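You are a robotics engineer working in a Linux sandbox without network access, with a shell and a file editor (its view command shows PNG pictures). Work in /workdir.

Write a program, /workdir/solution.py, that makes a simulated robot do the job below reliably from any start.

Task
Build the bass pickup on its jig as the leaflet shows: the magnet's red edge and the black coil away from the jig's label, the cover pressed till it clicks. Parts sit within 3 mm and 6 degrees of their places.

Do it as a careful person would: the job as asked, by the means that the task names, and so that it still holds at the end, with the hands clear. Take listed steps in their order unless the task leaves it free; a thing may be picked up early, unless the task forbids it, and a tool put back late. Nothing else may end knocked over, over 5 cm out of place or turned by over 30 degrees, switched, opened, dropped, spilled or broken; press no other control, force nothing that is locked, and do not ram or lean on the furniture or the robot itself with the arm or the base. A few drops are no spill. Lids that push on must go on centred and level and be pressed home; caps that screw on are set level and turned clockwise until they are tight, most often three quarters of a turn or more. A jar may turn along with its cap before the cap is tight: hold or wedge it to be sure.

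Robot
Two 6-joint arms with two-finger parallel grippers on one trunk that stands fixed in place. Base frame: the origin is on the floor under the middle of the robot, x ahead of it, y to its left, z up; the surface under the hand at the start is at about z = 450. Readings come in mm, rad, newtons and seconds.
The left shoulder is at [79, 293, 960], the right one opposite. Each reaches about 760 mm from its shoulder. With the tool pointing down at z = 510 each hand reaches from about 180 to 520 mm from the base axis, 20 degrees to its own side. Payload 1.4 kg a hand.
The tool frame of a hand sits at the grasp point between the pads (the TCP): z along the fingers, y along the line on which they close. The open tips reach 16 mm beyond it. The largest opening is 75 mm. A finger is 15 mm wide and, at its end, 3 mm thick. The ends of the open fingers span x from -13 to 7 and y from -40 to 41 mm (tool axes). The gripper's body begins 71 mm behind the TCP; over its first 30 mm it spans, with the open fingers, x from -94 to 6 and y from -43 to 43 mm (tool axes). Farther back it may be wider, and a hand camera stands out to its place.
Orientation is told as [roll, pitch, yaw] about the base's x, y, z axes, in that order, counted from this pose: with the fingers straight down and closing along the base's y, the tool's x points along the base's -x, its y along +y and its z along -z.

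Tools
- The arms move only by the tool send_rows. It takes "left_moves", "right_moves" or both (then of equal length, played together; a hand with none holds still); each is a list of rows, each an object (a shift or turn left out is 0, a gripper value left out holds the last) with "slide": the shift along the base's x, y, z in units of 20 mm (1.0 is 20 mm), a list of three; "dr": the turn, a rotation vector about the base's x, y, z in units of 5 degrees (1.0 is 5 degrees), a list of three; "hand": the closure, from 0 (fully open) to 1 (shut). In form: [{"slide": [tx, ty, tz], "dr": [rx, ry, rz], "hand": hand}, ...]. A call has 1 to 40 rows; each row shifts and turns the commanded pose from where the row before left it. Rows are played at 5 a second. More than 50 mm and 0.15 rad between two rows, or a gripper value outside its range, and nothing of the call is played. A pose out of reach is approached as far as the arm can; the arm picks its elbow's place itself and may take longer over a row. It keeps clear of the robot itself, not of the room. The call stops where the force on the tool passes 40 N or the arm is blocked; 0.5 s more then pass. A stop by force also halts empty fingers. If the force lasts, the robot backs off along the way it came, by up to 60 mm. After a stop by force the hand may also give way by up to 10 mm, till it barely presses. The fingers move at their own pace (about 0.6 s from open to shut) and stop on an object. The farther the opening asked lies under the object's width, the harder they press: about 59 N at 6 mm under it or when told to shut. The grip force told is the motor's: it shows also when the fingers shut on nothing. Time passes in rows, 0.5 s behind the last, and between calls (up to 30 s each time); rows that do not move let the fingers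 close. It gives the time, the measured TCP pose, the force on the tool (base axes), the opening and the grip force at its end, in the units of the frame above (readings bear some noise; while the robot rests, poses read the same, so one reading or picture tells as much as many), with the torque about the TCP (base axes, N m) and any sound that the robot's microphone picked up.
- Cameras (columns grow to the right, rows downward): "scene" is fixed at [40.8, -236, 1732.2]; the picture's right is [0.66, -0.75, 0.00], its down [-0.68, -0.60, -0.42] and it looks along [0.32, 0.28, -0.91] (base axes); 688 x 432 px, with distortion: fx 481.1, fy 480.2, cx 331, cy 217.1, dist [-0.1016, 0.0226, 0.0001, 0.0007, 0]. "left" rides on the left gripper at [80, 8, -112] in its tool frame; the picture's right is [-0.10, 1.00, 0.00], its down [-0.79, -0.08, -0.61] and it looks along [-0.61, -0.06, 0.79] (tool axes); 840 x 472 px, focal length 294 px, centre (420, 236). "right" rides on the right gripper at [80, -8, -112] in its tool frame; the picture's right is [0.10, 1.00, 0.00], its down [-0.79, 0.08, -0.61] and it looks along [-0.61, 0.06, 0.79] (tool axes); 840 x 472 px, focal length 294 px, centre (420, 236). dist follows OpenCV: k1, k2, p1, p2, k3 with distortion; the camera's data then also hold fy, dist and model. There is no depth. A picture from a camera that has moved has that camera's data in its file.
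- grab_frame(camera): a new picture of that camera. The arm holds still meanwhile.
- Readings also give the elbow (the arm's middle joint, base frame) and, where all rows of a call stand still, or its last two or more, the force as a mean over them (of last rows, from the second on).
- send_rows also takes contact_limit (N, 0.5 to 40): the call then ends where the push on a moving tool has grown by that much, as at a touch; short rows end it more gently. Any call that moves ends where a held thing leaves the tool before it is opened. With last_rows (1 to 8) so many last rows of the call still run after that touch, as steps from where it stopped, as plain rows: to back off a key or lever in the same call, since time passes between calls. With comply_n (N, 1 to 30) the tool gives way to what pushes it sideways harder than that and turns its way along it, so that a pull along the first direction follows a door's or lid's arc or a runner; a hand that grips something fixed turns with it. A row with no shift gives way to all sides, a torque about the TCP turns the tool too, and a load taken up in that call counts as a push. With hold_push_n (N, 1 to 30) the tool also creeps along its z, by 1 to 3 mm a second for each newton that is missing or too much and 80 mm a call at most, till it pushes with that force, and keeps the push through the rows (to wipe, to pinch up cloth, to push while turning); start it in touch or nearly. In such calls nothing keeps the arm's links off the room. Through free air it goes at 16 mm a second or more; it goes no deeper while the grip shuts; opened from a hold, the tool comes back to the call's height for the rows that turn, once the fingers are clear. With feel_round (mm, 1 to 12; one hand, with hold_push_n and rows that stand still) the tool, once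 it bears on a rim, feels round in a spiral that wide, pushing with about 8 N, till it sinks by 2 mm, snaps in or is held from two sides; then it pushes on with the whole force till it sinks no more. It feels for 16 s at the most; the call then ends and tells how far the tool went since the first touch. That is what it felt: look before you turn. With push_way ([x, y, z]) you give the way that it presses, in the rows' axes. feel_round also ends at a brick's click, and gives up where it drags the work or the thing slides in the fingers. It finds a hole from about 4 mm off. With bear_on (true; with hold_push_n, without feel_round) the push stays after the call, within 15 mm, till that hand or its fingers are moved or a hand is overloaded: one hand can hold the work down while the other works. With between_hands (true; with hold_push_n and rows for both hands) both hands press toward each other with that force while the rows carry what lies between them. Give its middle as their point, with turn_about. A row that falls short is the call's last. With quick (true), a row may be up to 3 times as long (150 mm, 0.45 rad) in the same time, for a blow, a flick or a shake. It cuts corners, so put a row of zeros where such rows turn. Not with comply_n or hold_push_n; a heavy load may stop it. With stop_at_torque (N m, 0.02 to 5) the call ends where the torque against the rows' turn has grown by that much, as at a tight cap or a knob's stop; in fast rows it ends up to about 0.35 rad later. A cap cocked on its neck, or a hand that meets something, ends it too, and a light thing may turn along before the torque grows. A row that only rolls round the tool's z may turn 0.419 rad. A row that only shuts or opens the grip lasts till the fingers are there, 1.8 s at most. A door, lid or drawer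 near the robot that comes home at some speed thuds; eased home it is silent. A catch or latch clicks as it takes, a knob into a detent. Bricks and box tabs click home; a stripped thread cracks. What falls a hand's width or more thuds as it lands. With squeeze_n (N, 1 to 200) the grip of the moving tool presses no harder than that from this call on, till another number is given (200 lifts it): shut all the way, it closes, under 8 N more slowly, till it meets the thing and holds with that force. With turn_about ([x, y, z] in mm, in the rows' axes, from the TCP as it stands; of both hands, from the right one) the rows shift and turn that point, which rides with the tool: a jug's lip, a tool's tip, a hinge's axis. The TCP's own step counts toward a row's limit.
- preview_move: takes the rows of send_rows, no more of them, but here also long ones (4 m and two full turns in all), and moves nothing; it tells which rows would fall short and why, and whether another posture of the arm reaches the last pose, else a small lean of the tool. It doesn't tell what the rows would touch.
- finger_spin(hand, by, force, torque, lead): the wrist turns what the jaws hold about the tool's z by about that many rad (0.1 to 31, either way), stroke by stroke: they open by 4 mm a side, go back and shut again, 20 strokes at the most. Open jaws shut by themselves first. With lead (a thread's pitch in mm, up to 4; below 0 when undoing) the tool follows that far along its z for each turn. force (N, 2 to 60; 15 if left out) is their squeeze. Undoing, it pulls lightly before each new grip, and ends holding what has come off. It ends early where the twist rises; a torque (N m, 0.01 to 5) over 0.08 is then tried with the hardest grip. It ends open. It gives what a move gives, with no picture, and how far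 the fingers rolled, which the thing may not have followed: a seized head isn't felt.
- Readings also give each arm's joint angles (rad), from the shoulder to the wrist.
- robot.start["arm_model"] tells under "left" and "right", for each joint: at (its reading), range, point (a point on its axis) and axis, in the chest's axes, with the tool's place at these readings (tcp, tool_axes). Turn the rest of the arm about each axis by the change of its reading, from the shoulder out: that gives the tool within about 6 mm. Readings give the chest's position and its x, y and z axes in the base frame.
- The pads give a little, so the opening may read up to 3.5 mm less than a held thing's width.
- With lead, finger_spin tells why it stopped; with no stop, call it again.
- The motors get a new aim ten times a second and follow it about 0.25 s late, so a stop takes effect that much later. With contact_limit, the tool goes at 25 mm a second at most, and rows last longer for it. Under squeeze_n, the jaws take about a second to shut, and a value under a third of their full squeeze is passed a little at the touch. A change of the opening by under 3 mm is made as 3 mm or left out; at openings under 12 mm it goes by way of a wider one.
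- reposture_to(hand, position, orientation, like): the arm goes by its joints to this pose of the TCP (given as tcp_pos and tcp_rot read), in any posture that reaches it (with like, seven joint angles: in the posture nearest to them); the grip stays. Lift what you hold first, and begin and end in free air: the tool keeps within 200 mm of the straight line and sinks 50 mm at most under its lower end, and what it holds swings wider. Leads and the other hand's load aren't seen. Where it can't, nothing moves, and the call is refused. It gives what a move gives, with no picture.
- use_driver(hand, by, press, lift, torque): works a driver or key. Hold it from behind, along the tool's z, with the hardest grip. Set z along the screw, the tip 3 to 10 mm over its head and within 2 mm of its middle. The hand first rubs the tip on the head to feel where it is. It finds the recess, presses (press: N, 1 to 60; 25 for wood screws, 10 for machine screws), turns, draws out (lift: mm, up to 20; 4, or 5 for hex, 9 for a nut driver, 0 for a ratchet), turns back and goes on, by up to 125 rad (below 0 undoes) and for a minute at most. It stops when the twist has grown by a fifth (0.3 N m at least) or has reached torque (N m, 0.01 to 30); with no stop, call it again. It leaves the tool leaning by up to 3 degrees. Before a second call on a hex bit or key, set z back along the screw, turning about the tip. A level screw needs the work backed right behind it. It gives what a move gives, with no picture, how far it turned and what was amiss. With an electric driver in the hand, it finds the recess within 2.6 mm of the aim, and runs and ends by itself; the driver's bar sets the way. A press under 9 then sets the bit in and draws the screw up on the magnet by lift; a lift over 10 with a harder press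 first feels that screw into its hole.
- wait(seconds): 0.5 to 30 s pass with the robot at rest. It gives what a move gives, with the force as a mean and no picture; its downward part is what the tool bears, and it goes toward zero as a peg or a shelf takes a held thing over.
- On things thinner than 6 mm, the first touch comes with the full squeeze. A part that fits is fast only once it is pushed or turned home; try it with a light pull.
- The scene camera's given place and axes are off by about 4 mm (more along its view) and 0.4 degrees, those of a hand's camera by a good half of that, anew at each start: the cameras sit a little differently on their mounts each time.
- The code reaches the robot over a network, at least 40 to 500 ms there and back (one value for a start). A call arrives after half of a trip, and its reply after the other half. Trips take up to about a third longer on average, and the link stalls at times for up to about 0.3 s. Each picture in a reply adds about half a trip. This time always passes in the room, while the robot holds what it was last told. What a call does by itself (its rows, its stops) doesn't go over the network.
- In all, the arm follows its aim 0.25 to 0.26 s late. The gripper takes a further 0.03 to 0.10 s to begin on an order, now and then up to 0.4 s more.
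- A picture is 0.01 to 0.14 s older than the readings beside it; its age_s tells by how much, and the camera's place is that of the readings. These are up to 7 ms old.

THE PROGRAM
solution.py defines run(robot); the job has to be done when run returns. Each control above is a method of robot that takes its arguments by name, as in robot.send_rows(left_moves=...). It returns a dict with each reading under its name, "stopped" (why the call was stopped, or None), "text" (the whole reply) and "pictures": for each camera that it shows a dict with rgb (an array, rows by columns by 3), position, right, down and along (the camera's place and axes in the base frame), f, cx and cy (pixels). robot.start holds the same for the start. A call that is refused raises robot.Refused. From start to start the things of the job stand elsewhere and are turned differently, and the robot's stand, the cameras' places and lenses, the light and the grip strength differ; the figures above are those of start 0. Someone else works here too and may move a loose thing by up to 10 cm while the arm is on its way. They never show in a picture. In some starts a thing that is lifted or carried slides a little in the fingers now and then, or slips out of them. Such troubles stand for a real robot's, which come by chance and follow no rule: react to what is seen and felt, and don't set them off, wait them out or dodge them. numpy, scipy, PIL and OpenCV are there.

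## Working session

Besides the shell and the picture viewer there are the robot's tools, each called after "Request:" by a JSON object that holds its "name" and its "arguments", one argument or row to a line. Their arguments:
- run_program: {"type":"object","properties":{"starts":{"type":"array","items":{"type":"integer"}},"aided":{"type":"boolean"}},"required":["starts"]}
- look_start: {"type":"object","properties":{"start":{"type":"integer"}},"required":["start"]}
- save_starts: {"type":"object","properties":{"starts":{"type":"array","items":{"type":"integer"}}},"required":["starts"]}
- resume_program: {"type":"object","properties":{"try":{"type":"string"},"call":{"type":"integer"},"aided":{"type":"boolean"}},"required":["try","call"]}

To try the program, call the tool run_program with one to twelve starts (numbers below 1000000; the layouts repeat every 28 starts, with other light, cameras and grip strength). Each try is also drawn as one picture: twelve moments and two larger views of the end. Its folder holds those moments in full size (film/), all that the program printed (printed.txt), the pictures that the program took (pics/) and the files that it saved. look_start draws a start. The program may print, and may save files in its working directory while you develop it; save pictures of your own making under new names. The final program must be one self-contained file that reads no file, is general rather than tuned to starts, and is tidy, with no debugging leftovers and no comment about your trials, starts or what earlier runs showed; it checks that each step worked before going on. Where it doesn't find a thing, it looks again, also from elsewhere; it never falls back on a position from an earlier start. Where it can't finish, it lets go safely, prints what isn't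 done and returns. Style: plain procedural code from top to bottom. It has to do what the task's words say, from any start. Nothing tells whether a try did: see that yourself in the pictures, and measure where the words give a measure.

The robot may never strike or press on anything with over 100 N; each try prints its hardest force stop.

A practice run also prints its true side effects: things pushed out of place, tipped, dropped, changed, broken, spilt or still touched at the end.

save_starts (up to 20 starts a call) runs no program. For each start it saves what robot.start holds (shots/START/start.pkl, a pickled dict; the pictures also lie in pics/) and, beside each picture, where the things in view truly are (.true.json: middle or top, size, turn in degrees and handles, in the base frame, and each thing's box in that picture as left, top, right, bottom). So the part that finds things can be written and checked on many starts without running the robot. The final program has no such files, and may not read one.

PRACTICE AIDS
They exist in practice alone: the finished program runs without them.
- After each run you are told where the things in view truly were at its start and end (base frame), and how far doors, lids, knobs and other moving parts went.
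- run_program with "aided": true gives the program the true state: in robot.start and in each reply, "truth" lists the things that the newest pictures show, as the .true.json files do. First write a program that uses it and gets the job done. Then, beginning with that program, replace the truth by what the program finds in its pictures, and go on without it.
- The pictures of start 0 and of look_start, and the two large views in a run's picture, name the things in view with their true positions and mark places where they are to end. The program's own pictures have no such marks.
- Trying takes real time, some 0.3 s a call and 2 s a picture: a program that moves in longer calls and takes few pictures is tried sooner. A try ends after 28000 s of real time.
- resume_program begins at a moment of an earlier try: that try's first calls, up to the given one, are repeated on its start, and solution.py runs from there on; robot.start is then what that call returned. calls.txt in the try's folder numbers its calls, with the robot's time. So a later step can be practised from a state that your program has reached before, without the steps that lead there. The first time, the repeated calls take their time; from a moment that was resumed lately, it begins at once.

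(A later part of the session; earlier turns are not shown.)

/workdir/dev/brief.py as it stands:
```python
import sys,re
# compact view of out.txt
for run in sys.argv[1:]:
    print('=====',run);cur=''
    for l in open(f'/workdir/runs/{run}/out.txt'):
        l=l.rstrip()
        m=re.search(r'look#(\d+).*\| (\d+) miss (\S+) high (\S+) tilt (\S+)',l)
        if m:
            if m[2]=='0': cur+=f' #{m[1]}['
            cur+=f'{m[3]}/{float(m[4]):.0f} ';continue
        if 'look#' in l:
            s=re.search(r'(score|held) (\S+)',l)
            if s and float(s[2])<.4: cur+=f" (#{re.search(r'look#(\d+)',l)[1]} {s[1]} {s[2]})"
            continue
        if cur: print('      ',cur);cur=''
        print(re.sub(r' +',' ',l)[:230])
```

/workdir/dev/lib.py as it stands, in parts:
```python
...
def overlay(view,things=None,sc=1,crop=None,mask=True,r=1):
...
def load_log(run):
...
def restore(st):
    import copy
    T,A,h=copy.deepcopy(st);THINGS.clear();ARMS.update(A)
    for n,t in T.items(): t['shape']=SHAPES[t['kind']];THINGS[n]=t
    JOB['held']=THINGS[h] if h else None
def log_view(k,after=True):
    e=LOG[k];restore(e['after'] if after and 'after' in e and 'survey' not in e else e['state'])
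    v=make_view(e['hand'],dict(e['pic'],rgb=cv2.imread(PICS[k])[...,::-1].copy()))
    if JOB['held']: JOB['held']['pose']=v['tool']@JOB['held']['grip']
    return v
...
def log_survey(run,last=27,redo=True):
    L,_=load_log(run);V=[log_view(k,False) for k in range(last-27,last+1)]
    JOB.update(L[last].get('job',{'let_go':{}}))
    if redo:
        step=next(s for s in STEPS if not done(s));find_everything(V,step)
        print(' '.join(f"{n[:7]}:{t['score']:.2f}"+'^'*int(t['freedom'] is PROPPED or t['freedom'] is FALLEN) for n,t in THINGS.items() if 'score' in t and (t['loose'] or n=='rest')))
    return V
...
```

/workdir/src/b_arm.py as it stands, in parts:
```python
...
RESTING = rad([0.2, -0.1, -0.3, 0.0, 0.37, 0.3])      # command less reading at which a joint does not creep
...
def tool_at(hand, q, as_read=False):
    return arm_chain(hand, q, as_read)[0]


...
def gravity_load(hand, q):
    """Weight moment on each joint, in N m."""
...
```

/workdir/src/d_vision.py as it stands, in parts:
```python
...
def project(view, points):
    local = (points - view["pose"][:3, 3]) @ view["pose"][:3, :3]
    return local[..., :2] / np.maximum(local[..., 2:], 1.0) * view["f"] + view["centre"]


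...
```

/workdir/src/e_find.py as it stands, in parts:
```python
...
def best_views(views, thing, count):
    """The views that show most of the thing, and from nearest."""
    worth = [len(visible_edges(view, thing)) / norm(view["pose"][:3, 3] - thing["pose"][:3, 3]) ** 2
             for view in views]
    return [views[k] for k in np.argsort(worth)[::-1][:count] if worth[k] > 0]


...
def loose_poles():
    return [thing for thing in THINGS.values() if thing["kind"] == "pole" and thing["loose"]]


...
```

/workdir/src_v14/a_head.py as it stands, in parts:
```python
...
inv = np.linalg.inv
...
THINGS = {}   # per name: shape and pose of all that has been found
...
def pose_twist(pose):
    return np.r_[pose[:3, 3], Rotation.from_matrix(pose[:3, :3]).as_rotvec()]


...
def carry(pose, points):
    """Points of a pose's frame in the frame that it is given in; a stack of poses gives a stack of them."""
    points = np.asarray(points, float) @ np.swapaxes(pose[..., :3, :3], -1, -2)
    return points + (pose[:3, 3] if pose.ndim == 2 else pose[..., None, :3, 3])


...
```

View /workdir/tmp/a.png

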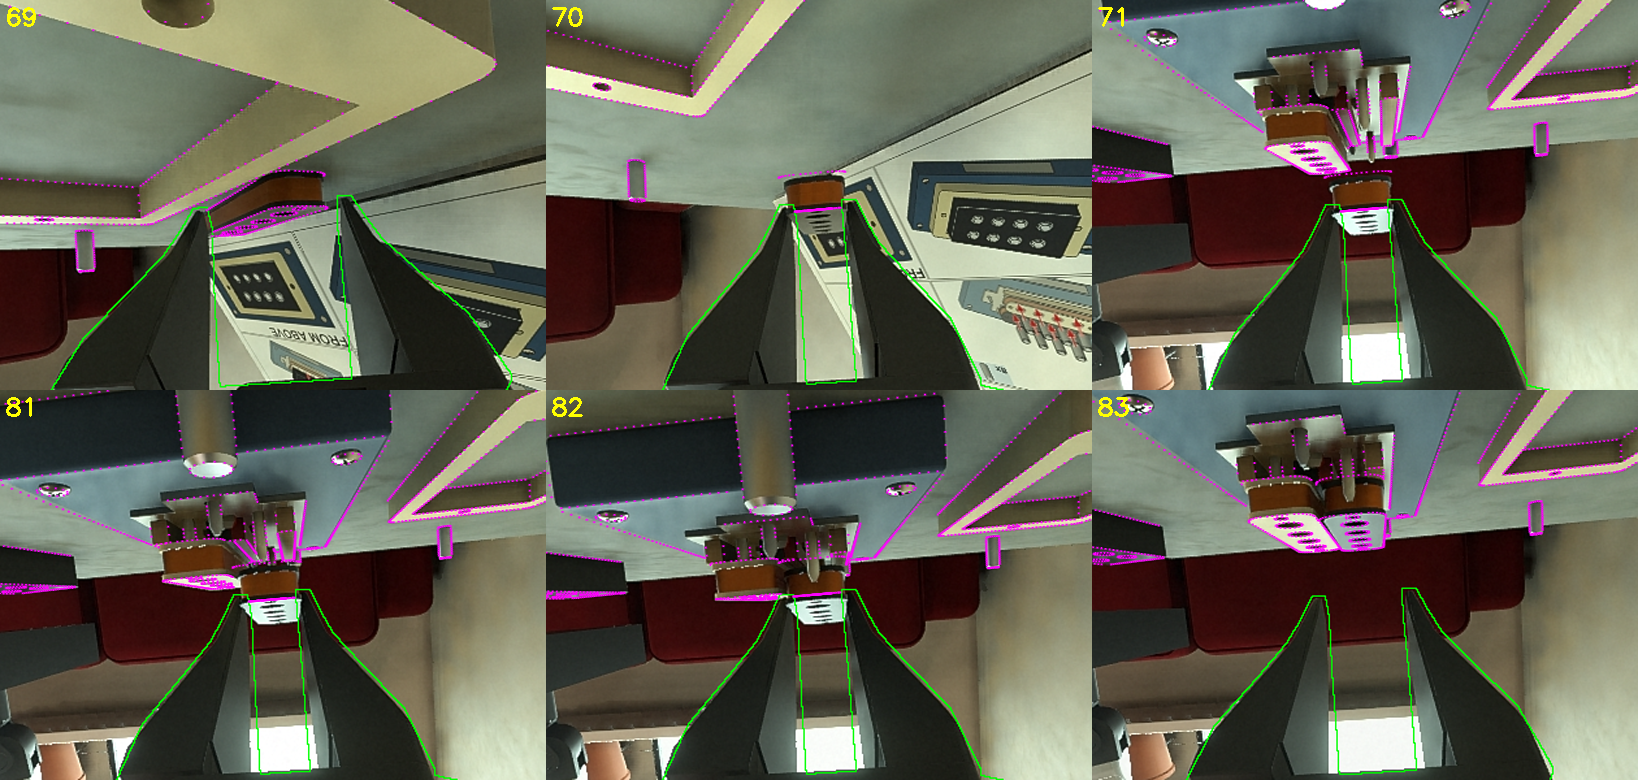

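```bash
cd /workdir && cat > tmp/s.py <<'E'
exec(open('/workdir/dev/lib.py').read())
load_log('030_start8')
v=log_view(168);ims=[overlay(v,sc=2,crop=(420,200,320,280),r=.6)]
print([(n,t['pose'][:3,3],t['score']) for n,t in THINGS.items() if t['kind']=='pole' and t['loose']])
V=log_survey('030_start8',196)
p=loose_poles()[0];print(p['pose'])
ims2=[overlay(v,sc=4,crop=tuple(project(v,carry(p['pose'],[0,0,12])))+(80,70),r=.5) for v in best_views(V,p,8)]
while len(ims2)<4: ims2.append(ims2[0]*0)
cv2.imwrite('/workdir/tmp/a.png',np.hstack([ims[0],np.vstack([np.hstack(ims2[:2]),np.hstack(ims2[2:4])])]))
print(len(ims2))
E
python tmp/s.py; python dev/brief.py 030_start25 | cut -c1-190 | grep -v "dip True\|place True\|pick True" | grep -n "" | sed -n '/PLAN pole/,$p' | grep "PLAN\|enter\|SEAT\|LOST\|SURV\|to (\|SETD\|press\|at place" | head -90
```

```text
[('pole 5', array([186.37,  70.67, 739.84]), np.float64(0.3969970750731232))]
rest:0.76 cover:0.80 ring:0.81 pole 1:0.49^
[[ -0.15  -0.88  -0.45 630.58]
 [  0.25  -0.47   0.85   6.32]
 [ -0.96   0.01   0.29 746.01]
 [  0.     0.     0.     1.  ]]
8
35: 619 PLAN pole 1 right 0.93 (236,-158) yaw45 lean-5 tip [ 0. 0. 14.] skew 0.00 open 28
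38: 638 to ('black coil', True, '(389,42) yaw150 lean-5')
41: 665 enter True [ 0.2 0.3 8.8 0.3 -0.2 0.1] [0.7, 0.3, -1.0]
42: 670 SEATED pole in hole 1 of the black coil True [-0.1 0.1 -0. -0.4 -0.1 0. ]
43: 680 PLAN pole 2 left 0.85 (357,255) yaw-90 lean-5 tip [ 0. 0. 14.] skew 0.00 open 28
45: 720 to ('black coil', True, '(388,21) yaw-135 lean-7')
48: 780 enter False [ 0.8 -1.4 22.2 -1.2 1. -0. ] [-0.5, 0.4, -1.1]
50: 834 enter False [-0.7 -0.1 25.1 -0.9 1.2 0.1] [1.0, -2.2, 0.7]
52: 889 enter False [-0.2 -4. 26.2 -1.8 1.5 -0.1] [-0.7, 1.4, -0.4]
54: 946 enter False [-0.9 0. 25.5 -0.8 1.1 0. ] [0.3, -0.5, -0.3]
59: 1016 enter False [-1.6 -4.7 20. -2.3 1.8 0. ] [-2.4, 3.0, 0.6]
61: 1072 enter False [-0.1 -1.3 24.1 -1.2 0.9 -0.1] [-0.2, 0.2, -0.5]
63: 1092 SETDOWN True 26 [420. 300. 740.] (420,298) yaw-90 lean-7
64: 1092 PLAN pole 2 left 0.89 (421,302) yaw75 lean-5 tip [ 0. 0. 14.] skew 0.00 open 28
66: 1132 to ('black coil', True, '(388,21) yaw-135 lean-5')
69: 1194 enter False [-0.3 -3.9 21.9 -1.8 1.3 0.1] [-1.5, 1.7, -0.4]
71: 1250 enter False [ 0. -5. 24.9 -2. 1.5 -0.1] [-0.2, 0.3, -0.9]
73: 1306 enter False [-0.1 -3.4 25.4 -1.6 1.6 -0.2] [-2.0, 2.2, -0.2]
76: 1352 enter True [-0.8 -1.3 8.9 -1.2 1.6 -0.3] [-0.5, 1.6, -1.1]
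77: 1358 SEATED pole in hole 2 of the black coil True [-0. -0.1 0.2 0.6 -0.2 -0. ]
78: 1362 PLAN pole 3 left 0.91 (250,13) yaw30 lean-5 tip [ 0. 0. 14.] skew 0.00 open 28
81: 1400 to ('black coil', True, '(390,5) yaw60 lean-5')
84: 1426 enter False [ 0.9 -1.6 19.8 -0.6 -0.3 0.1] [1.0, 0.0, 1.3]
87: 1458 enter False [-0.8 -1.7 19.4 -0.5 -0.4 -0.1] [0.1, 0.6, 0.1]
90: 1484 enter False [-2. -1.9 19.6 -0.6 -0.3 -0.3] [0.9, -0.9, -0.1]
93: 1510 enter True [-1.4 0.2 9.2 -0.5 -0.4 -0.3] [-1.2, 0.9, 0.0]
94: 1515 SEATED pole in hole 3 of the black coil True [ 0.1 0. 0.4 -0.4 0.1 -0. ]
95: 1515 PLAN pole 4 left 1.09 (524,238) yaw90 lean-5 tip [ 0. 0. 14.] skew 0.00 open 28
99: 1561 to ('black coil', True, '(391,-13) yaw60 lean-5')
102: 1597 enter False [-1.4 -2.3 19.9 -0.4 0.4 0.3] [-1.2, 0.9, 1.1]
105: 1622 enter False [-0.7 -1.3 19.4 -0.5 -0. 0.2] [-1.0, 1.2, -0.5]
109: 1656 enter False [-0.3 -1.8 20.4 -0.5 -0.1 0.1] [0.1, 0.6, 1.4]
112: 1681 enter False [-0.1 -2.2 20.1 -0.5 -0.6 0.1] [-0.8, -0.4, 1.1]
115: 1706 enter False [-1.2 -1.5 20.1 -0.3 0. -0.1] [-2.6, 2.8, 0.1]
118: 1734 enter False [-0.3 -1.7 19.7 -0.7 -1. -0.3] [0.7, -0.4, 0.6]
120: 1761 SETDOWN True 26 [420. 300. 740.] (420,298) yaw-90 lean-5
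121: 1761 PLAN pole 4 left 0.95 (421,302) yaw75 lean-5 tip [ 0. 0. 14.] skew 0.00 open 28
123: 1794 to ('black coil', True, '(391,-13) yaw60 lean-5')
126: 1826 enter True [-1.5 -0.1 9.5 -0.4 0.3 -0.1] [-1.6, 1.0, -0.2]
127: 1831 SEATED pole in hole 4 of the black coil True [ 0. -0. -0.4 -0.2 -0.1 0. ]
128: 1836 PLAN pole 5 left 0.85 (230,239) yaw-15 lean-10 tip [ 0. 0. 15.] skew 0.00 open 28
130: 1867 to ('cream coil', True, '(363,39) yaw-135 lean-11')
133: 1933 enter False [-1. -3.5 23.4 -1.8 1.5 0.2] [-1.8, 0.9, -0.1]
136: 1977 enter True [ 0.6 -0.2 14.6 -0.9 0.8 -0.1] [-1.1, 0.4, 1.1]
137: 1982 SEATED pole in hole 1 of the cream coil True [ 0. -0.1 -0.1 0.6 -0.1 0. ]
138: 1986 PLAN pole 6 left 0.86 (199,128) yaw0 lean-10 tip [ 0. 0. 15.] skew 0.00 open 28
141: 2126 SURVEY#545 True rest:0.78 cover:0.80 ring:0.81 pole 1:0.50 pole 2:0.40 pole 3:0.53^
143: 2161 PLAN pole 1 left 1.28 (510,142) yaw45 lean0 tip [ 0. 0. 14.] skew 0.00 open 28
145: 2185 to ('cream coil', True, '(365,22) yaw-135 lean1')
150: 2263 enter False [-0.3 -7.1 20.2 -2.8 1.2 -0.1] [-2.7, 2.1, -0.7]
153: 2302 enter True [ 0.7 -0.9 10.9 -1.4 0.3 -0.1] [0.9, -1.3, 0.6]
154: 2308 SEATED pole in hole 2 of the cream coil True [-0.1 -0.1 -0.6 0.4 -0.3 -0. ]
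155: 2308 PLAN pole 2 left 1.22 (523,112) yaw-120 lean-5 tip [ 0. 0. 14.] skew 0.00 open 28
160: 2390 to ('cream coil', True, '(366,5) yaw60 lean-6')
163: 2432 enter False [-2. -1.6 20.3 -0.4 -0. 0.1] [0.9, -1.0, 0.2]
166: 2464 enter False [-1.8 -1.6 20.5 -0.4 -0.3 0. ] [-0.4, 0.8, 0.7]
169: 2493 enter False [-0.3 -2.8 20.6 -0.8 -0.4 0.1] [1.2, 0.3, 0.2]
172: 2529 enter False [-1.5 -2.8 20.3 -0.8 -0.6 -0.1] [-1.5, 0.1, 1.5]
175: 2564 enter False [-1.2 -2.1 20.1 -0.6 -0.1 -0.2] [-1.3, 1.0, 1.2]
178: 2588 enter False [-0.3 -2.7 20.1 -1. -1.4 -0.2] [-3.2, 2.1, 0.4]
181: 2610 SETDOWN True 26 [370. 300. 740.] (371,301) yaw60 lean-6
182: 2610 PLAN pole 2 left 0.86 (371,298) yaw-75 lean-5 tip [ 0. 0. 14.] skew 0.00 open 28
184: 2635 to ('cream coil', True, '(364,2) yaw-135 lean-7')
187: 2696 enter False [-0.6 -5.9 24. -2.3 1.6 -0.3] [0.1, -0.6, -0.4]
191: 2764 enter False [-2.6 -7.5 23.8 -2.8 1.8 -0.1] [-3.8, 3.2, -0.4]
193: 2822 enter False [ 0.8 -1.4 25.2 -1.2 1.1 -0.3] [-0.7, -0.7, -1.2]
195: 2879 enter False [ 0.8 -1.5 25.6 -1.2 1.1 -0.3] [-0.3, 0.6, -0.4]
200: 2952 enter False [-0.8 -3.1 24.5 -1.6 1.3 -0.2] [-1.7, 2.5, -1.3]
210: thing = there[0] if there and step["kind"] in PUSHES and not JOB.get("pressed") else bring(step)
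218: if enter(hand, base, offset @ shift(*aside * held["grip"][0, :2]), step):
222: File "solution.py", line 1674, in enter
```

View /workdir/tmp/a.png

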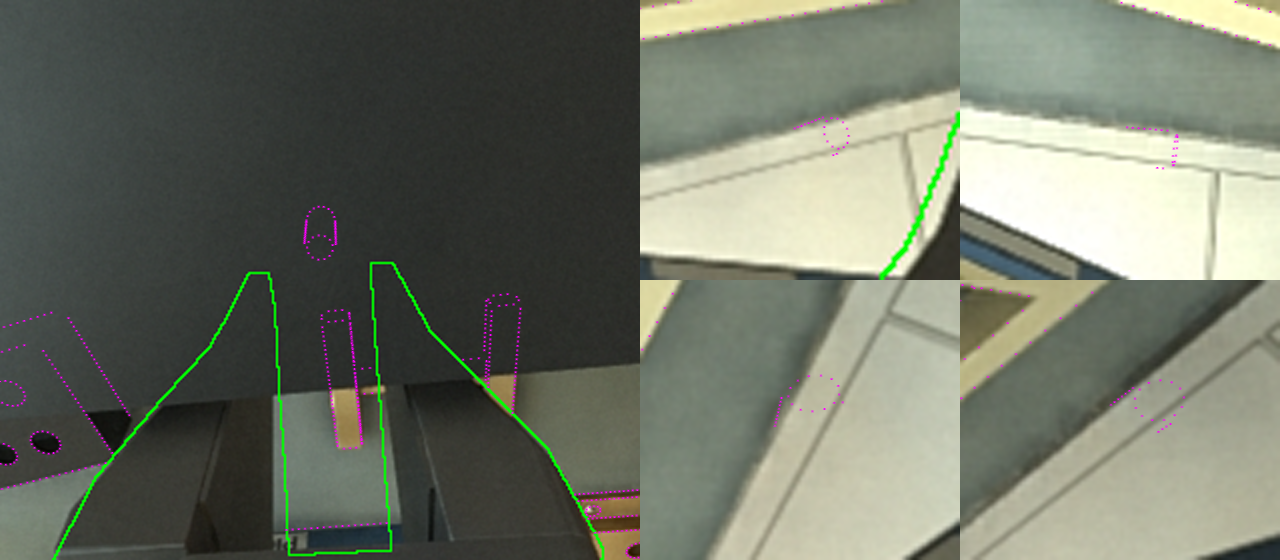

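```bash
cd /workdir && awk '$1>=720 && $1<=835' runs/030_start25/out.txt | cut -c1-150 | sed 's/  */ /g' | head -60; awk '$1>=1400 && $1<=1512' runs/030_start25/out.txt | cut -c1-150 | sed 's/  */ /g'
```

```text
 720 pick True open 7.80 off [ 0.2 0. 1. 0. -1.6 0. ]
 720 look#123 dtool [ 0.5 0.3 -0.2] held 0.81 [-0.1 -0. -0.1 0. -0.4 0. ]
 720 to ('black coil', True, '(388,21) yaw-135 lean-7')
 724 look#124 dtool [-0.7 0.2 0.1] held 0.61 [-0. -0. -0.1 0. -0.2 0. ]
 728 look#125 dtool [ 0.3 -0.3 0.1] held 0.56 [-0. -0. -0. 0. -0.4 0. ] | 0 miss 4.0 high 5.9 tilt 0.8
 731 dip True 4.87 [-1.43 2.11 -5.5 ] [-1.7, 2.8, 0.1]
 731 look#126 dtool [-0.2 0.1 0. ] held 0.63 [-0. -0. -0. 0. -0.3 0. ] | 1 miss 3.9 high 0.3 tilt 0.2
 733 look#127 dtool [0.5 0.3 0.1] held 0.76 [-0. 0. -0. -0. -0.2 -0. ] | 2 miss 5.5 high 1.4 tilt 2.0
 735 look#128 dtool [-0.3 0.6 -0.3] held 0.65 [-0. -0. -0. 0. -0.1 -0. ] | 3 miss 5.0 high 1.4 tilt 1.9
 737 look#129 dtool [-0.1 0.1 0.2] held 0.68 [-0. -0. 0. 0. -0.1 -0. ] | 4 miss 5.1 high 1.3 tilt 2.0
 739 look#130 dtool [ 0.1 -0. -0. ] held 0.73 [-0. -0. -0. 0. -0.2 -0. ] | 5 miss 5.0 high 1.3 tilt 1.9
 741 look#131 dtool [-0.3 0.2 -0.1] held 0.71 [ 0. -0. 0. -0. 0.3 -0. ] | 6 miss 6.2 high 1.0 tilt 2.3
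 743 look#132 dtool [0.2 0. 0.1] held 0.69 [ 0. 0. 0.1 -0. 0.4 -0. ] | 7 miss 6.3 high 1.0 tilt 2.4
 746 look#133 dtool [-0.2 0. -0.1] held 0.57 [ 0. 0. 0.1 -0. 0.3 -0. ] | 8 miss 6.0 high 0.9 tilt 2.4
 748 look#134 dtool [ 0.3 -0.1 0.1] held 0.61 [ 0. -0. 0. -0. 0.3 -0. ] | 9 miss 5.9 high 0.7 tilt 2.3
 750 look#135 dtool [ 0.9 -0.5 0.2] held 0.70 [-0. 0. 0. -0. -0.1 -0. ] | 10 miss 4.4 high 0.4 tilt 1.8
 752 look#136 dtool [-0.5 0.2 -0.1] held 0.69 [-0. 0. -0. -0. -0.1 -0. ] | 11 miss 3.1 high 0.3 tilt 1.6
 754 look#137 dtool [ 0.3 0.1 -0. ] held 0.70 [-0. 0. -0. -0. -0.2 -0. ] | 12 miss 2.8 high 0.1 tilt 1.6
 756 look#138 dtool [-0.5 0.2 0. ] held 0.64 [-0. 0. -0. -0. -0.1 -0. ] | 13 miss 4.5 high 0.1 tilt 1.8
 758 look#139 dtool [ 0.4 -0.1 -0.2] held 0.70 [-0. 0. 0. -0. -0.1 -0. ] | 14 miss 5.7 high 0.1 tilt 2.1
 760 look#140 dtool [-0.8 0.1 0.1] held 0.64 [ 0. 0. 0.1 -0. 0.2 -0. ] | 15 miss 6.0 high 0.1 tilt 2.3
 761 look#141 dtool [ 0.6 -0. 0.2] held 0.70 [-0. 0. -0. -0. -0.3 -0. ] | 16 miss 7.7 high 0.2 tilt 2.5
 764 look#142 dtool [-0.1 -0. -0. ] held 0.69 [-0. 0. -0. -0. -0.4 -0. ] | 17 miss 7.4 high 0.1 tilt 2.4
 766 look#143 dtool [ 0.1 -0. -0.1] held 0.68 [-0. 0. -0. -0. -0.2 -0. ] | 18 miss 7.1 high -0.0 tilt 2.4
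 768 look#144 dtool [-0.5 0.2 -0.1] held 0.69 [-0. 0. -0. -0. -0.3 -0. ] | 19 miss 6.8 high -0.1 tilt 2.3
 770 look#145 dtool [0.9 0. 0.1] held 0.72 [-0. 0. -0. -0. -0.4 -0. ] | 20 miss 8.8 high -0.0 tilt 2.7
 772 look#146 dtool [ 0.5 -0.1 0.1] held 0.61 [-0. -0. -0. -0. -0.3 -0. ] | 21 miss 11.3 high 0.2 tilt 3.3
 776 look#147 dtool [-0.5 -1.3 0. ] held 0.65 [-0. -0. -0. 0. -0.3 0. ] | 22 miss 3.2 high -2.8 tilt 0.5
 778 look#148 dtool [-0.5 0.7 -0.1] held 0.67 [-0. -0. -0. 0. -0.2 -0. ] | 23 miss 2.9 high -1.7 tilt 1.7
 780 enter False [ 0.8 -1.4 22.2 -1.2 1. -0. ] [-0.5, 0.4, -1.1]
 782 look#149 dtool [ 1.2 -0.4 0. ] held 0.75 [-0. 0. 0. -0. -0.2 -0. ]
 786 look#150 dtool [-1.2 0.1 -0.3] held 0.60 [-0. -0. -0. 0. -0.2 0. ] | 0 miss 5.0 high -1.0 tilt 0.1
 788 look#151 dtool [-1.2 0.2 -0.2] held 0.65 [-0. 0. 0. -0. -0.1 -0. ] | 1 miss 3.3 high 0.1 tilt 1.7
 790 look#152 dtool [ 1.3 -0. 0.2] held 0.73 [-0. 0. 0. -0. -0.2 -0. ] | 2 miss 2.1 high 0.4 tilt 1.6
 792 look#153 dtool [0. 0.6 0.1] held 0.73 [-0. 0. -0. -0. -0.2 -0. ] | 3 miss 3.4 high 0.4 tilt 1.8
 794 look#154 dtool [ 0.3 -0.1 -0.1] held 0.75 [-0. 0. -0. -0. -0.2 -0. ] | 4 miss 3.6 high 0.5 tilt 1.8
 796 look#155 dtool [ 0. -0.1 0. ] held 0.73 [-0. 0. 0. -0. -0.1 -0. ] | 5 miss 3.7 high 0.5 tilt 1.8
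 798 look#156 dtool [-0.5 0.2 -0.1] held 0.74 [-0. 0. -0. -0. -0.2 -0. ] | 6 miss 3.3 high 0.6 tilt 1.7
 800 look#157 dtool [ 0.1 -0.1 0.1] held 0.75 [-0. 0. -0. -0. -0.2 -0. ] | 7 miss 2.9 high 0.6 tilt 1.6
 802 look#158 dtool [ 0.1 -0.4 0.2] held 0.74 [-0. 0. -0. -0. -0.1 -0. ] | 8 miss 3.0 high 0.6 tilt 1.7
 804 look#159 dtool [0.4 0.1 0.1] held 0.72 [-0. 0. -0. -0. -0.2 -0. ] | 9 miss 3.0 high 0.6 tilt 1.7
 806 look#160 dtool [-0.3 -0. -0. ] held 0.75 [-0. 0. -0. -0. -0.2 -0. ] | 10 miss 2.3 high 0.6 tilt 1.5
 808 look#161 dtool [-0.9 -0.2 -0.1] held 0.81 [-0. 0. -0. -0. -0.2 -0. ] | 11 miss 1.5 high 0.6 tilt 1.4
 810 look#162 dtool [-0.3 0.1 -0.1] held 0.88 [-0. 0. -0. -0. -0.2 -0. ] | 12 miss 1.7 high 0.6 tilt 1.4
 812 look#163 dtool [ 0.5 -0. 0.1] held 0.86 [-0. 0. -0. -0. -0.2 -0. ] | 13 miss 1.8 high 0.7 tilt 1.4
 814 look#164 dtool [ 0.6 0.2 -0.1] held 0.71 [-0. 0. -0. -0. -0.2 -0. ] | 14 miss 3.3 high 0.8 tilt 1.7
 816 look#165 dtool [ 0. -0. -0.1] held 0.69 [-0. 0. 0. -0. -0. -0.] | 15 miss 5.5 high 1.0 tilt 2.2
 818 look#166 dtool [ 0.4 -0.2 0.1] held 0.73 [ 0. 0. 0.1 -0. 0.4 -0. ] | 16 miss 6.7 high 1.2 tilt 2.6
 820 look#167 dtool [-0.6 0.1 -0.1] held 0.63 [ 0. 0. 0. -0. 0.3 -0. ] | 17 miss 6.1 high 1.2 tilt 2.4
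 822 look#168 dtool [ 0.3 -0.1 0.4] held 0.60 [ 0. -0. 0. 0. 0. -0.] | 18 miss 5.2 high 1.1 tilt 2.2
 824 look#169 dtool [-0.3 0.3 -0.4] held 0.66 [-0. 0. -0. -0. -0.1 -0. ] | 19 miss 3.7 high 1.1 tilt 1.7
 826 look#170 dtool [-0.8 -0.2 0.1] held 0.78 [-0. 0. -0. -0. -0.2 -0. ] | 20 miss 2.8 high 1.0 tilt 1.5
 828 look#171 dtool [1. 0. 0.1] held 0.73 [-0. 0. -0. -0. -0.1 -0. ] | 21 miss 3.0 high 1.1 tilt 1.6
 830 look#172 dtool [-0.1 -0.2 0.1] held 0.75 [-0. 0. -0. -0. -0.2 -0. ] | 22 miss 2.4 high 1.1 tilt 1.5
 832 look#173 dtool [-0.1 0.2 -0.2] held 0.80 [-0. 0. -0. -0. -0.1 -0. ] | 23 miss 2.6 high 1.1 tilt 1.6
 834 enter False [-0.7 -0.1 25.1 -0.9 1.2 0.1] [1.0, -2.2, 0.7]
 1400 pick True open 7.80 off [-0.8 0. -0.6 0. 0.2 0. ]
 1400 look#387 dtool [-1.3 -0.3 -0.3] held 0.00 [-0. -0. 0. -0. -0. 0.]
 1400 to ('black coil', True, '(390,5) yaw60 lean-5')
 1404 look#388 dtool [-1.3 -0.5 -0.2] held 0.00 [ 0. 0. -0. 0. 0. 0.]
 1407 look#389 dtool [-0. -0. -0.] held 0.00 [ 0. 0. 0. 0. -0. -0.] | 0 miss 1.9 high 1.9 tilt 1.5
 1409 look#390 dtool [-0.6 0.3 -0.1] held 0.00 [-0. -0. 0. -0. 0. 0.] | 1 miss 0.5 high 1.6 tilt 1.3
 1426 dip False 7.05 [-0.45 1.4 -5.75] [1.0, 0.0, 1.3]
 1426 enter False [ 0.9 -1.6 19.8 -0.6 -0.3 0.1] [1.0, 0.0, 1.3]
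 1429 look#391 dtool [ 0.3 -0.1 0.2] held 0.00 [-0. -0. 0. 0. 0. -0.]
 1432 look#392 dtool [ 0.6 0.3 -0.1] held 0.00 [ 0. 0. 0. -0. -0. 0.] | 0 miss 3.8 high 1.6 tilt 1.5
 1434 look#393 dtool [-0.2 -0.2 0. ] held 0.00 [-0. -0. -0. -0. -0. 0.] | 1 miss 1.2 high 0.6 tilt 1.1
 1436 look#394 dtool [-0. -0.1 -0.1] held 0.00 [ 0. 0. 0. 0. -0. -0.] | 2 miss 0.8 high 1.0 tilt 0.8
 1438 look#395 dtool [-0. -0.1 0.1] held 0.00 [-0. -0. 0. -0. 0. 0.] | 3 miss 0.8 high 0.8 tilt 1.0
 1440 look#396 dtool [0.1 0. 0.1] held 0.00 [-0. 0. 0. 0. 0. 0.] | 4 miss 0.9 high 0.8 tilt 1.0
 1442 look#397 dtool [0.1 0.1 0. ] held 0.00 [ 0. 0. -0. -0. -0. 0.] | 5 miss 0.4 high 0.7 tilt 0.9
 1458 dip False 6.24 [-0.69 -0.06 -5.38] [0.1, 0.6, 0.1]
 1458 enter False [-0.8 -1.7 19.4 -0.5 -0.4 -0.1] [0.1, 0.6, 0.1]
 1461 look#398 dtool [-0.3 0.1 -0.1] held 0.00 [-0. 0. 0. 0. 0. -0.]
 1464 look#399 dtool [ 0.4 -0.1 -0.2] held 0.00 [-0. 0. 0. -0. -0. 0.] | 0 miss 4.4 high 1.4 tilt 1.6
 1466 look#400 dtool [ 0.1 -0.2 0.2] held 0.00 [-0. -0. 0. -0. -0. -0.] | 1 miss 1.1 high 0.5 tilt 1.0
 1468 look#401 dtool [ 0.8 0.1 -0. ] held 0.00 [ 0. 0. 0. -0. 0. 0.] | 2 miss 0.4 high 0.4 tilt 0.9
 1484 dip False 5.95 [-1.05 -1.28 -4.87] [0.9, -0.9, -0.1]
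 1484 enter False [-2. -1.9 19.6 -0.6 -0.3 -0.3] [0.9, -0.9, -0.1]
 1487 look#402 dtool [-0.9 -0. -0. ] held 0.00 [ 0. 0. -0. 0. -0. -0.]
 1490 look#403 dtool [0.6 0.1 0.1] held 0.00 [-0. 0. -0. 0. 0. -0.] | 0 miss 5.6 high 0.2 tilt 1.4
 1492 look#404 dtool [ 0.4 0.3 -0.2] held 0.00 [-0. 0. -0. -0. -0. 0.] | 1 miss 1.9 high -0.6 tilt 0.7
 1494 look#405 dtool [-0.4 -0.3 -0. ] held 0.00 [-0. 0. -0. 0. 0. 0.] | 2 miss 0.6 high -1.0 tilt 1.0
 1496 look#406 dtool [ 0.9 0.3 -0.1] held 0.00 [-0. -0. 0. -0. 0. 0.] | 3 miss 0.1 high -1.0 tilt 1.0
 1507 dip True 4.53 [-1.35 0.83 -5.22] [1.0, -2.0, -0.2]
 1510 look#407 dtool [ 0.2 -0.2 0. ] held 0.00 [ 0. 0. -0. -0. -0. 0.]
 1510 enter True [-1.4 0.2 9.2 -0.5 -0.4 -0.3] [-1.2, 0.9, 0.0]
```

```bash
cd /workdir && cat > tmp/s.py <<'E'
exec(open('/workdir/dev/lib.py').read())
L,_=load_log('030_start25')
for k in list(range(124,150))+list(range(389,398)):
    a=L[k]['state'][1]['left'];restore(L[k]['state'])
    print(k,np.degrees(a['q']),np.degrees(a['command']-a['q']),a['pulse'][:,3:].ravel(),gravity_load('left',a['q'])[3:5])
print(np.degrees(a['errors'][:12]))
E
python tmp/s.py
```

```text
124 [-49.05  43.09  81.92  56.76  96.1   86.91] [ 0.56 -1.47  2.1  -1.61  0.23  0.78] [2.09 1.35 1.25 1.49 1.1  1.25] [-0.04 -0.13]
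125 [-49.1   43.05  83.78  53.52  96.1   86.92] [ 0.68 -0.65  1.85 -1.51  0.16  0.86] [2.09 1.35 1.25 1.49 1.1  1.25] [-0.   -0.13]
126 [-49.07  43.81  83.8   53.55  96.12  86.91] [ 0.65 -0.13  1.83 -1.54  0.15  0.87] [2.09 1.35 1.25 1.49 1.1  1.25] [-0.02 -0.13]
127 [-49.18  43.89  83.71  55.44  97.05  86.91] [ 0.76 -0.22  1.91 -1.64 -0.21  0.87] [2.09 1.35 1.25 1.37 0.98 1.25] [-0.07 -0.14]
128 [-49.08  43.9   83.73  55.39  96.93  86.91] [ 0.66 -0.23  1.9  -0.3   0.46  0.87] [2.15 1.29 1.25 1.37 0.98 1.25] [-0.07 -0.14]
129 [-49.05  43.88  83.74  55.42  96.91  86.9 ] [ 0.63 -0.2   1.88 -0.37  0.35  0.87] [2.15 1.36 1.25 1.37 0.98 1.25] [-0.07 -0.14]
130 [-49.05  43.89  83.73  55.4   96.91  86.91] [ 0.63 -0.22  1.89 -0.33  0.31  0.87] [2.15 1.47 1.25 1.37 0.98 1.25] [-0.07 -0.14]
131 [-49.02  43.91  83.74  55.7   96.79  86.91] [ 0.6  -0.24  1.89 -0.64  0.42  0.87] [2.15 1.47 1.25 1.37 0.98 1.25] [-0.08 -0.14]
132 [-49.04  43.9   83.77  55.72  96.79  86.9 ] [ 0.62 -0.22  1.85 -0.37  0.37  0.88] [2.15 1.47 1.25 1.37 0.98 1.25] [-0.08 -0.14]
133 [-49.01  43.93  83.76  55.69  96.8   87.03] [ 0.59 -0.26  1.87 -0.31  0.3   0.75] [2.15 1.58 1.25 1.37 0.98 1.25] [-0.08 -0.14]
134 [-49.02  43.91  83.78  55.6   96.68  86.9 ] [ 0.61 -0.24  1.85 -0.26  0.44  0.88] [2.15 1.57 1.25 1.37 0.98 1.25] [-0.08 -0.13]
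135 [-49.16  43.96  83.73  55.24  96.67  86.91] [ 0.74 -0.28  1.9   0.02  0.37  0.86] [2.15 1.57 1.25 1.37 0.98 1.25] [-0.07 -0.13]
136 [-49.11  43.97  83.75  54.97  96.71  86.91] [ 0.69 -0.3   1.88 -0.08  0.34  0.87] [2.15 1.57 1.25 1.37 0.98 1.25] [-0.06 -0.13]
137 [-49.14  43.99  83.76  54.92  96.69  86.9 ] [ 0.72 -0.32  1.87 -0.27  0.35  0.88] [2.15 1.57 1.25 1.37 0.98 1.25] [-0.06 -0.13]
138 [-49.06  43.99  83.75  55.33  96.67  86.9 ] [ 0.64 -0.32  1.88 -0.7   0.37  0.87] [2.15 1.57 1.25 1.37 0.98 1.25] [-0.07 -0.13]
139 [-49.12  44.04  83.73  55.57  96.69  86.91] [ 0.7  -0.37  1.89 -0.58  0.36  0.87] [2.15 1.57 1.25 1.37 0.98 1.25] [-0.08 -0.13]
140 [-49.06  44.04  83.73  55.67  96.79  86.91] [ 0.64 -0.36  1.9  -0.45  0.25  0.87] [2.15 1.57 1.25 1.37 0.98 1.25] [-0.08 -0.14]
141 [-49.15  44.04  83.71  56.07  96.81  86.91] [ 0.73 -0.36  1.92 -0.74  0.24  0.86] [2.15 1.57 1.25 1.37 0.98 1.25] [-0.09 -0.14]
142 [-49.14  44.03  83.73  55.96  96.81  86.91] [ 0.72 -0.36  1.89 -0.23  0.23  0.87] [2.15 1.57 1.25 1.37 0.98 1.25] [-0.09 -0.14]
143 [-49.16  44.08  83.7   55.92  96.82  86.91] [ 0.74 -0.41  1.92 -0.3   0.23  0.87] [2.15 1.57 1.25 1.37 0.98 1.25] [-0.09 -0.14]
144 [-49.09  44.07  83.74  55.84  96.84  86.9 ] [ 0.67 -0.4   1.88 -0.27  0.2   0.88] [2.15 1.57 1.25 1.37 0.98 1.25] [-0.08 -0.14]
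145 [-49.2   44.1   83.7   56.33  96.8   86.91] [ 0.78 -0.42  1.92 -0.84  0.25  0.87] [2.15 1.57 1.25 1.37 0.98 1.25] [-0.1  -0.14]
146 [-49.28  44.08  83.73  56.82  96.82  86.9 ] [ 0.86 -0.41  1.9  -0.83  0.23  0.87] [2.15 1.57 1.25 1.37 0.98 1.25] [-0.11 -0.14]
147 [-49.18  44.02  84.12  53.43  95.97  86.91] [ 0.49 -1.46  1.45 -1.16  0.39  0.77] [2.15 1.57 1.25 1.37 0.98 1.25] [-0.03 -0.13]
148 [-49.16  44.06  84.07  54.54  96.85  86.91] [ 0.47 -1.51  1.5  -1.   -0.17  0.78] [2.15 1.57 1.25 1.25 0.9  1.25] [-0.06 -0.14]
149 [-49.32  44.07  80.93  57.74  96.8   86.94] [ 0.29 -1.01  2.03 -1.6   0.37  0.3 ] [2.15 1.57 1.25 1.25 0.9  1.25] [-0.06 -0.14]
389 [-34.39  42.8   85.3   50.73  84.04 -93.17] [ 0.32  0.37 -0.98  1.06  0.39  0.47] [2.15 1.49 1.25 1.93 1.58 1.25] [0.05 0.12]
390 [-34.47  42.83  85.24  50.98  84.35 -93.16] [ 0.4   0.34 -0.92 -0.06  0.19  0.46] [2.15 1.49 1.25 2.03 1.54 1.25] [0.04 0.12]
391 [-34.5   43.21  83.88  52.4   84.42 -93.15] [ 0.36 -0.74 -0.1   0.62  0.29  0.3 ] [2.15 1.49 1.25 2.03 1.54 1.25] [0.03 0.12]
392 [-34.39  43.21  84.67  50.93  83.74 -93.16] [ 0.28 -0.05 -0.39  0.83  0.69  0.51] [2.15 1.49 1.25 2.03 1.54 1.25] [0.05 0.12]
393 [-34.5   43.18  84.71  51.42  84.68 -93.15] [ 0.39 -0.01 -0.43 -0.15 -0.25  0.5 ] [2.15 1.49 1.25 2.15 1.42 1.25] [0.03 0.12]
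394 [-34.45  43.21  84.7   51.62  84.19 -93.16] [ 0.34 -0.05 -0.42 -0.08  0.81  0.5 ] [2.15 1.37 1.25 2.15 1.42 1.25] [0.03 0.12]
395 [-34.46  43.19  84.72  51.53  84.42 -93.15] [ 0.36 -0.02 -0.43  0.13  0.26  0.5 ] [2.15 1.37 1.25 2.15 1.42 1.25] [0.03 0.12]
396 [-34.46  43.18  84.71  51.53  84.43 -93.15] [ 0.36 -0.01 -0.43  0.08  0.36  0.5 ] [2.15 1.37 1.25 2.15 1.42 1.25] [0.03 0.12]
397 [-34.45  43.18  84.7   51.64  84.42 -93.15] [ 0.34 -0.01 -0.42 -0.02  0.37  0.5 ] [2.15 1.37 1.25 2.15 1.42 1.25] [0.03 0.12]
[-0.33 -0.22 -0.57 -0.34  0.74 -1.37 -0.    0.07  0.05  0.58  0.8  -0.  ]
```

```bash
cd /workdir && grep -n "CUT\|>>\|LOST\|refused" runs/030_start25/out.txt | cut -c1-220 | head -20; cat > tmp/s.py <<'E'
exec(open('/workdir/dev/lib.py').read())
L,_=load_log('030_start25')
for k in list(range(0,125,1)):
    if L[k]['hand']=='left':
        a=L[k]['state'][1]['left'];restore(L[k]['state'])
        t=pose_twist(inv(tool_at('left',a['command']-RESTING,True))@tool_at('left',a['q'],True))
        print(k,round(L[k]['t']),np.degrees(a['q']).round(),np.degrees(a['command']-a['q']-RESTING).round(1),np.r_[t[:3],np.degrees(t[3:])].round(1))
E
python tmp/s.py | awk 'NR%2==0' | cut -c1-150; grep -n reposture runs/030_start25/calls.txt
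```

```text
43:  335   !!CUT stopped in row 7 (right hand): the held thing left the tool; the commanded pose is now the measured one
44:  336  LOST cream coil 0.00 [ 397.23 -163.28  768.58]
1 16 [-40.  22. 103.  61.  84. -39.] [ 0.2  0.  -0.1  0.2  0.1 -0. ] [ 0.5 -1.1  0.4  0.2 -0.   0.2]
3 23 [-2. 28. 94. 64. 90. -2.] [ 0.1  0.2 -0.5  0.1 -0.5  0.1] [ 2.   0.7  0.6 -0.5  0.2 -0. ]
5 31 [-22.  55.  48.  62.  93. -11.] [-0.1 -0.   0.3  0.3  0.1 -0.2] [-2.8  0.5 -0.4  0.1 -0.5  0.1]
7 40 [-31.  34.  76.  70.  90.  59.] [ 0.3  0.1 -0.3  0.5 -0.   0.3] [-2.  -0.7  0.7 -0.2 -0.1 -0.1]
9 51 [-16.  34.  86.  60.  90. -71.] [ 0.4  0.6 -0.9  0.5 -0.3 -0.2] [ 2.   1.6  0.2  0.  -0.4  0.5]
11 62 [-33.  33.  95.  30.  68.  44.] [ 0.1 -0.5  0.7 -0.2  0.1 -0.4] [-1.4  0.9  1.6  0.2 -0.   0.4]
13 72 [-37.  36.  78.  63. 104. -77.] [-0.3 -0.2  0.3 -0.3 -0.2 -0.3] [-2.8  0.7  0.5 -0.3 -0.2  0. ]
29 187 [-51.  22. 127.  32.  89.  40.] [-0.2 -0.5  0.2 -0.1 -0.1  0.1] [ 1.   0.5  1.4  0.1  0.3 -0.3]
31 193 [-51.  24. 128.  28.  89.  40.] [-0.1  0.2 -0.1  0.   0.3  0. ] [-0.4  0.  -0.6  0.1 -0.3 -0.1]
33 204 [-45.  47.  77.  57.  88.  46.] [-0.  -0.1 -0.2 -0.   0.4 -0.2] [ 0.3 -1.2  1.3  0.4 -0.1  0.1]
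35 210 [-45.  49.  79.  53.  88.  46.] [-0.  -0.4  0.2  0.1  0.  -0. ] [ 0.2  0.2  2.5  0.1  0.1 -0. ]
37 229 [-45.  48.  76.  57.  89.  46.] [ 0.1 -0.6  0.4 -0.2  0.   0. ] [-0.8 -0.4  2.7  0.3  0.2  0.1]
39 247 [ -56.   63.   59.   55.   79. -109.] [-0.1 -0.3  0.7 -0.3 -0.  -0. ] [-0.1 -2.1 -0.5  0.2  0.  -0. ]
41 253 [ -56.   63.   61.   52.   79. -109.] [-0.4  0.3 -0.6  0.8  0.4 -0. ] [-1.6 -2.2 -1.4  0.5  0.5 -0.3]
43 268 [ -56.   59.   57.   61.   78. -109.] [-0.2 -0.8  0.  -0.   0.1  0. ] [-3.6  0.9  5.8 -0.7 -0.1 -0.4]
45 283 [-48.  60.  62.  67.  96.  42.] [ 0.2 -0.3  0.3  0.1  0.5  0.1] [-2.9 -1.2  1.1  0.2 -0.4  0. ]
47 287 [-48.  60.  62.  67.  96.  42.] [ 0.1 -0.3  0.3  0.1  0.1  0.1] [-2.  -0.5  1.2  0.  -0.1 -0. ]
49 307 [-48.  58.  59.  72.  96.  42.] [-0.  -0.5  0.1 -0.1  0.  -0. ] [ 0.4 -0.8  2.8  0.4  0.3  0.1]
54 354 [-39.  24. 102.  61.  81. -47.] [ 0.3 -0.   0.3  0.2  0.8  0.1] [ 1.6 -4.  -1.   0.8  0.3  0.3]
56 361 [ 0. 29. 92. 64. 89.  2.] [ 0.7 -0.9  0.8 -0.5  0.4  1.1] [-1.2 -5.7  1.9  0.3  0.7 -0.4]
58 368 [-23.  49.  57.  56.  92. -11.] [ 0.3 -0.1  1.1 -0.5  0.6  0.3] [-3.  -5.3 -3.8  0.8 -0.4 -0. ]
60 377 [-32.  33.  78.  71.  90.  69.] [ 0.4 -1.6  1.8 -1.1 -0.   0.3] [-3.6  1.8  2.8  0.8  0.4  0.1]
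62 388 [-19.  36.  84.  61.  89. -68.] [ 0.6 -0.2  0.1  0.3  0.5  0.4] [ 4.9 -3.7  0.4  0.4  0.3  0.2]
64 399 [-35.  36.  90.  37.  67.  49.] [ 0.7 -1.1  1.4 -1.1  0.2  0.2] [-3.7 -2.7  4.2  0.9  0.3  0.1]
66 408 [-38.  40.  71.  64. 101. -67.] [ 0.  -0.2  0.3  0.1  0.5 -0.1] [ 0.8 -2.2 -0.3  0.4  0.3  0.1]
112 690 [-20.  26. 122.  35.  94.  71.] [ 0.9 -0.8  1.1 -1.   0.   0.7] [-4.9  0.7 -0.4  0.5  0.2  0.2]
114 696 [-20.  29. 122.  32.  94.  71.] [ 0.7 -0.9  1.4 -1.1 -0.1  0.6] [-4.2  1.8 -0.4  0.5  0.3  0.1]
116 700 [-20.  29. 122.  33.  95.  71.] [ 0.7 -0.8  1.3 -0.2  0.1  0.6] [-5.8  4.8 -0.2 -0.3 -0.2  0.1]
118 704 [-20.  29. 122.  33.  95.  71.] [ 0.8 -0.8  1.1 -0.3  0.1  0.6] [-5.5  2.8  0.1 -0.   0.   0.2]
120 709 [-20.  29. 122.  33.  95.  71.] [ 0.8 -0.8  1.1 -0.4  0.1  0.6] [-5.5  2.8  0.1 -0.   0.   0.2]
122 713 [-20.  29. 122.  33.  95.  71.] [ 0.8 -0.8  1.1 -0.2  0.1  0.6] [-5.8  3.3  0.2 -0.1 -0.   0.2]
124 724 [-49.  43.  82.  57.  96.  87.] [ 0.4 -1.4  2.4 -1.6 -0.1  0.5] [-2.4  3.9 -0.5  0.5  0.2 -0.1]
1:1 0.9 s reposture_to
2:2 1.8 s reposture_to
149:149 336.1 s reposture_to
```

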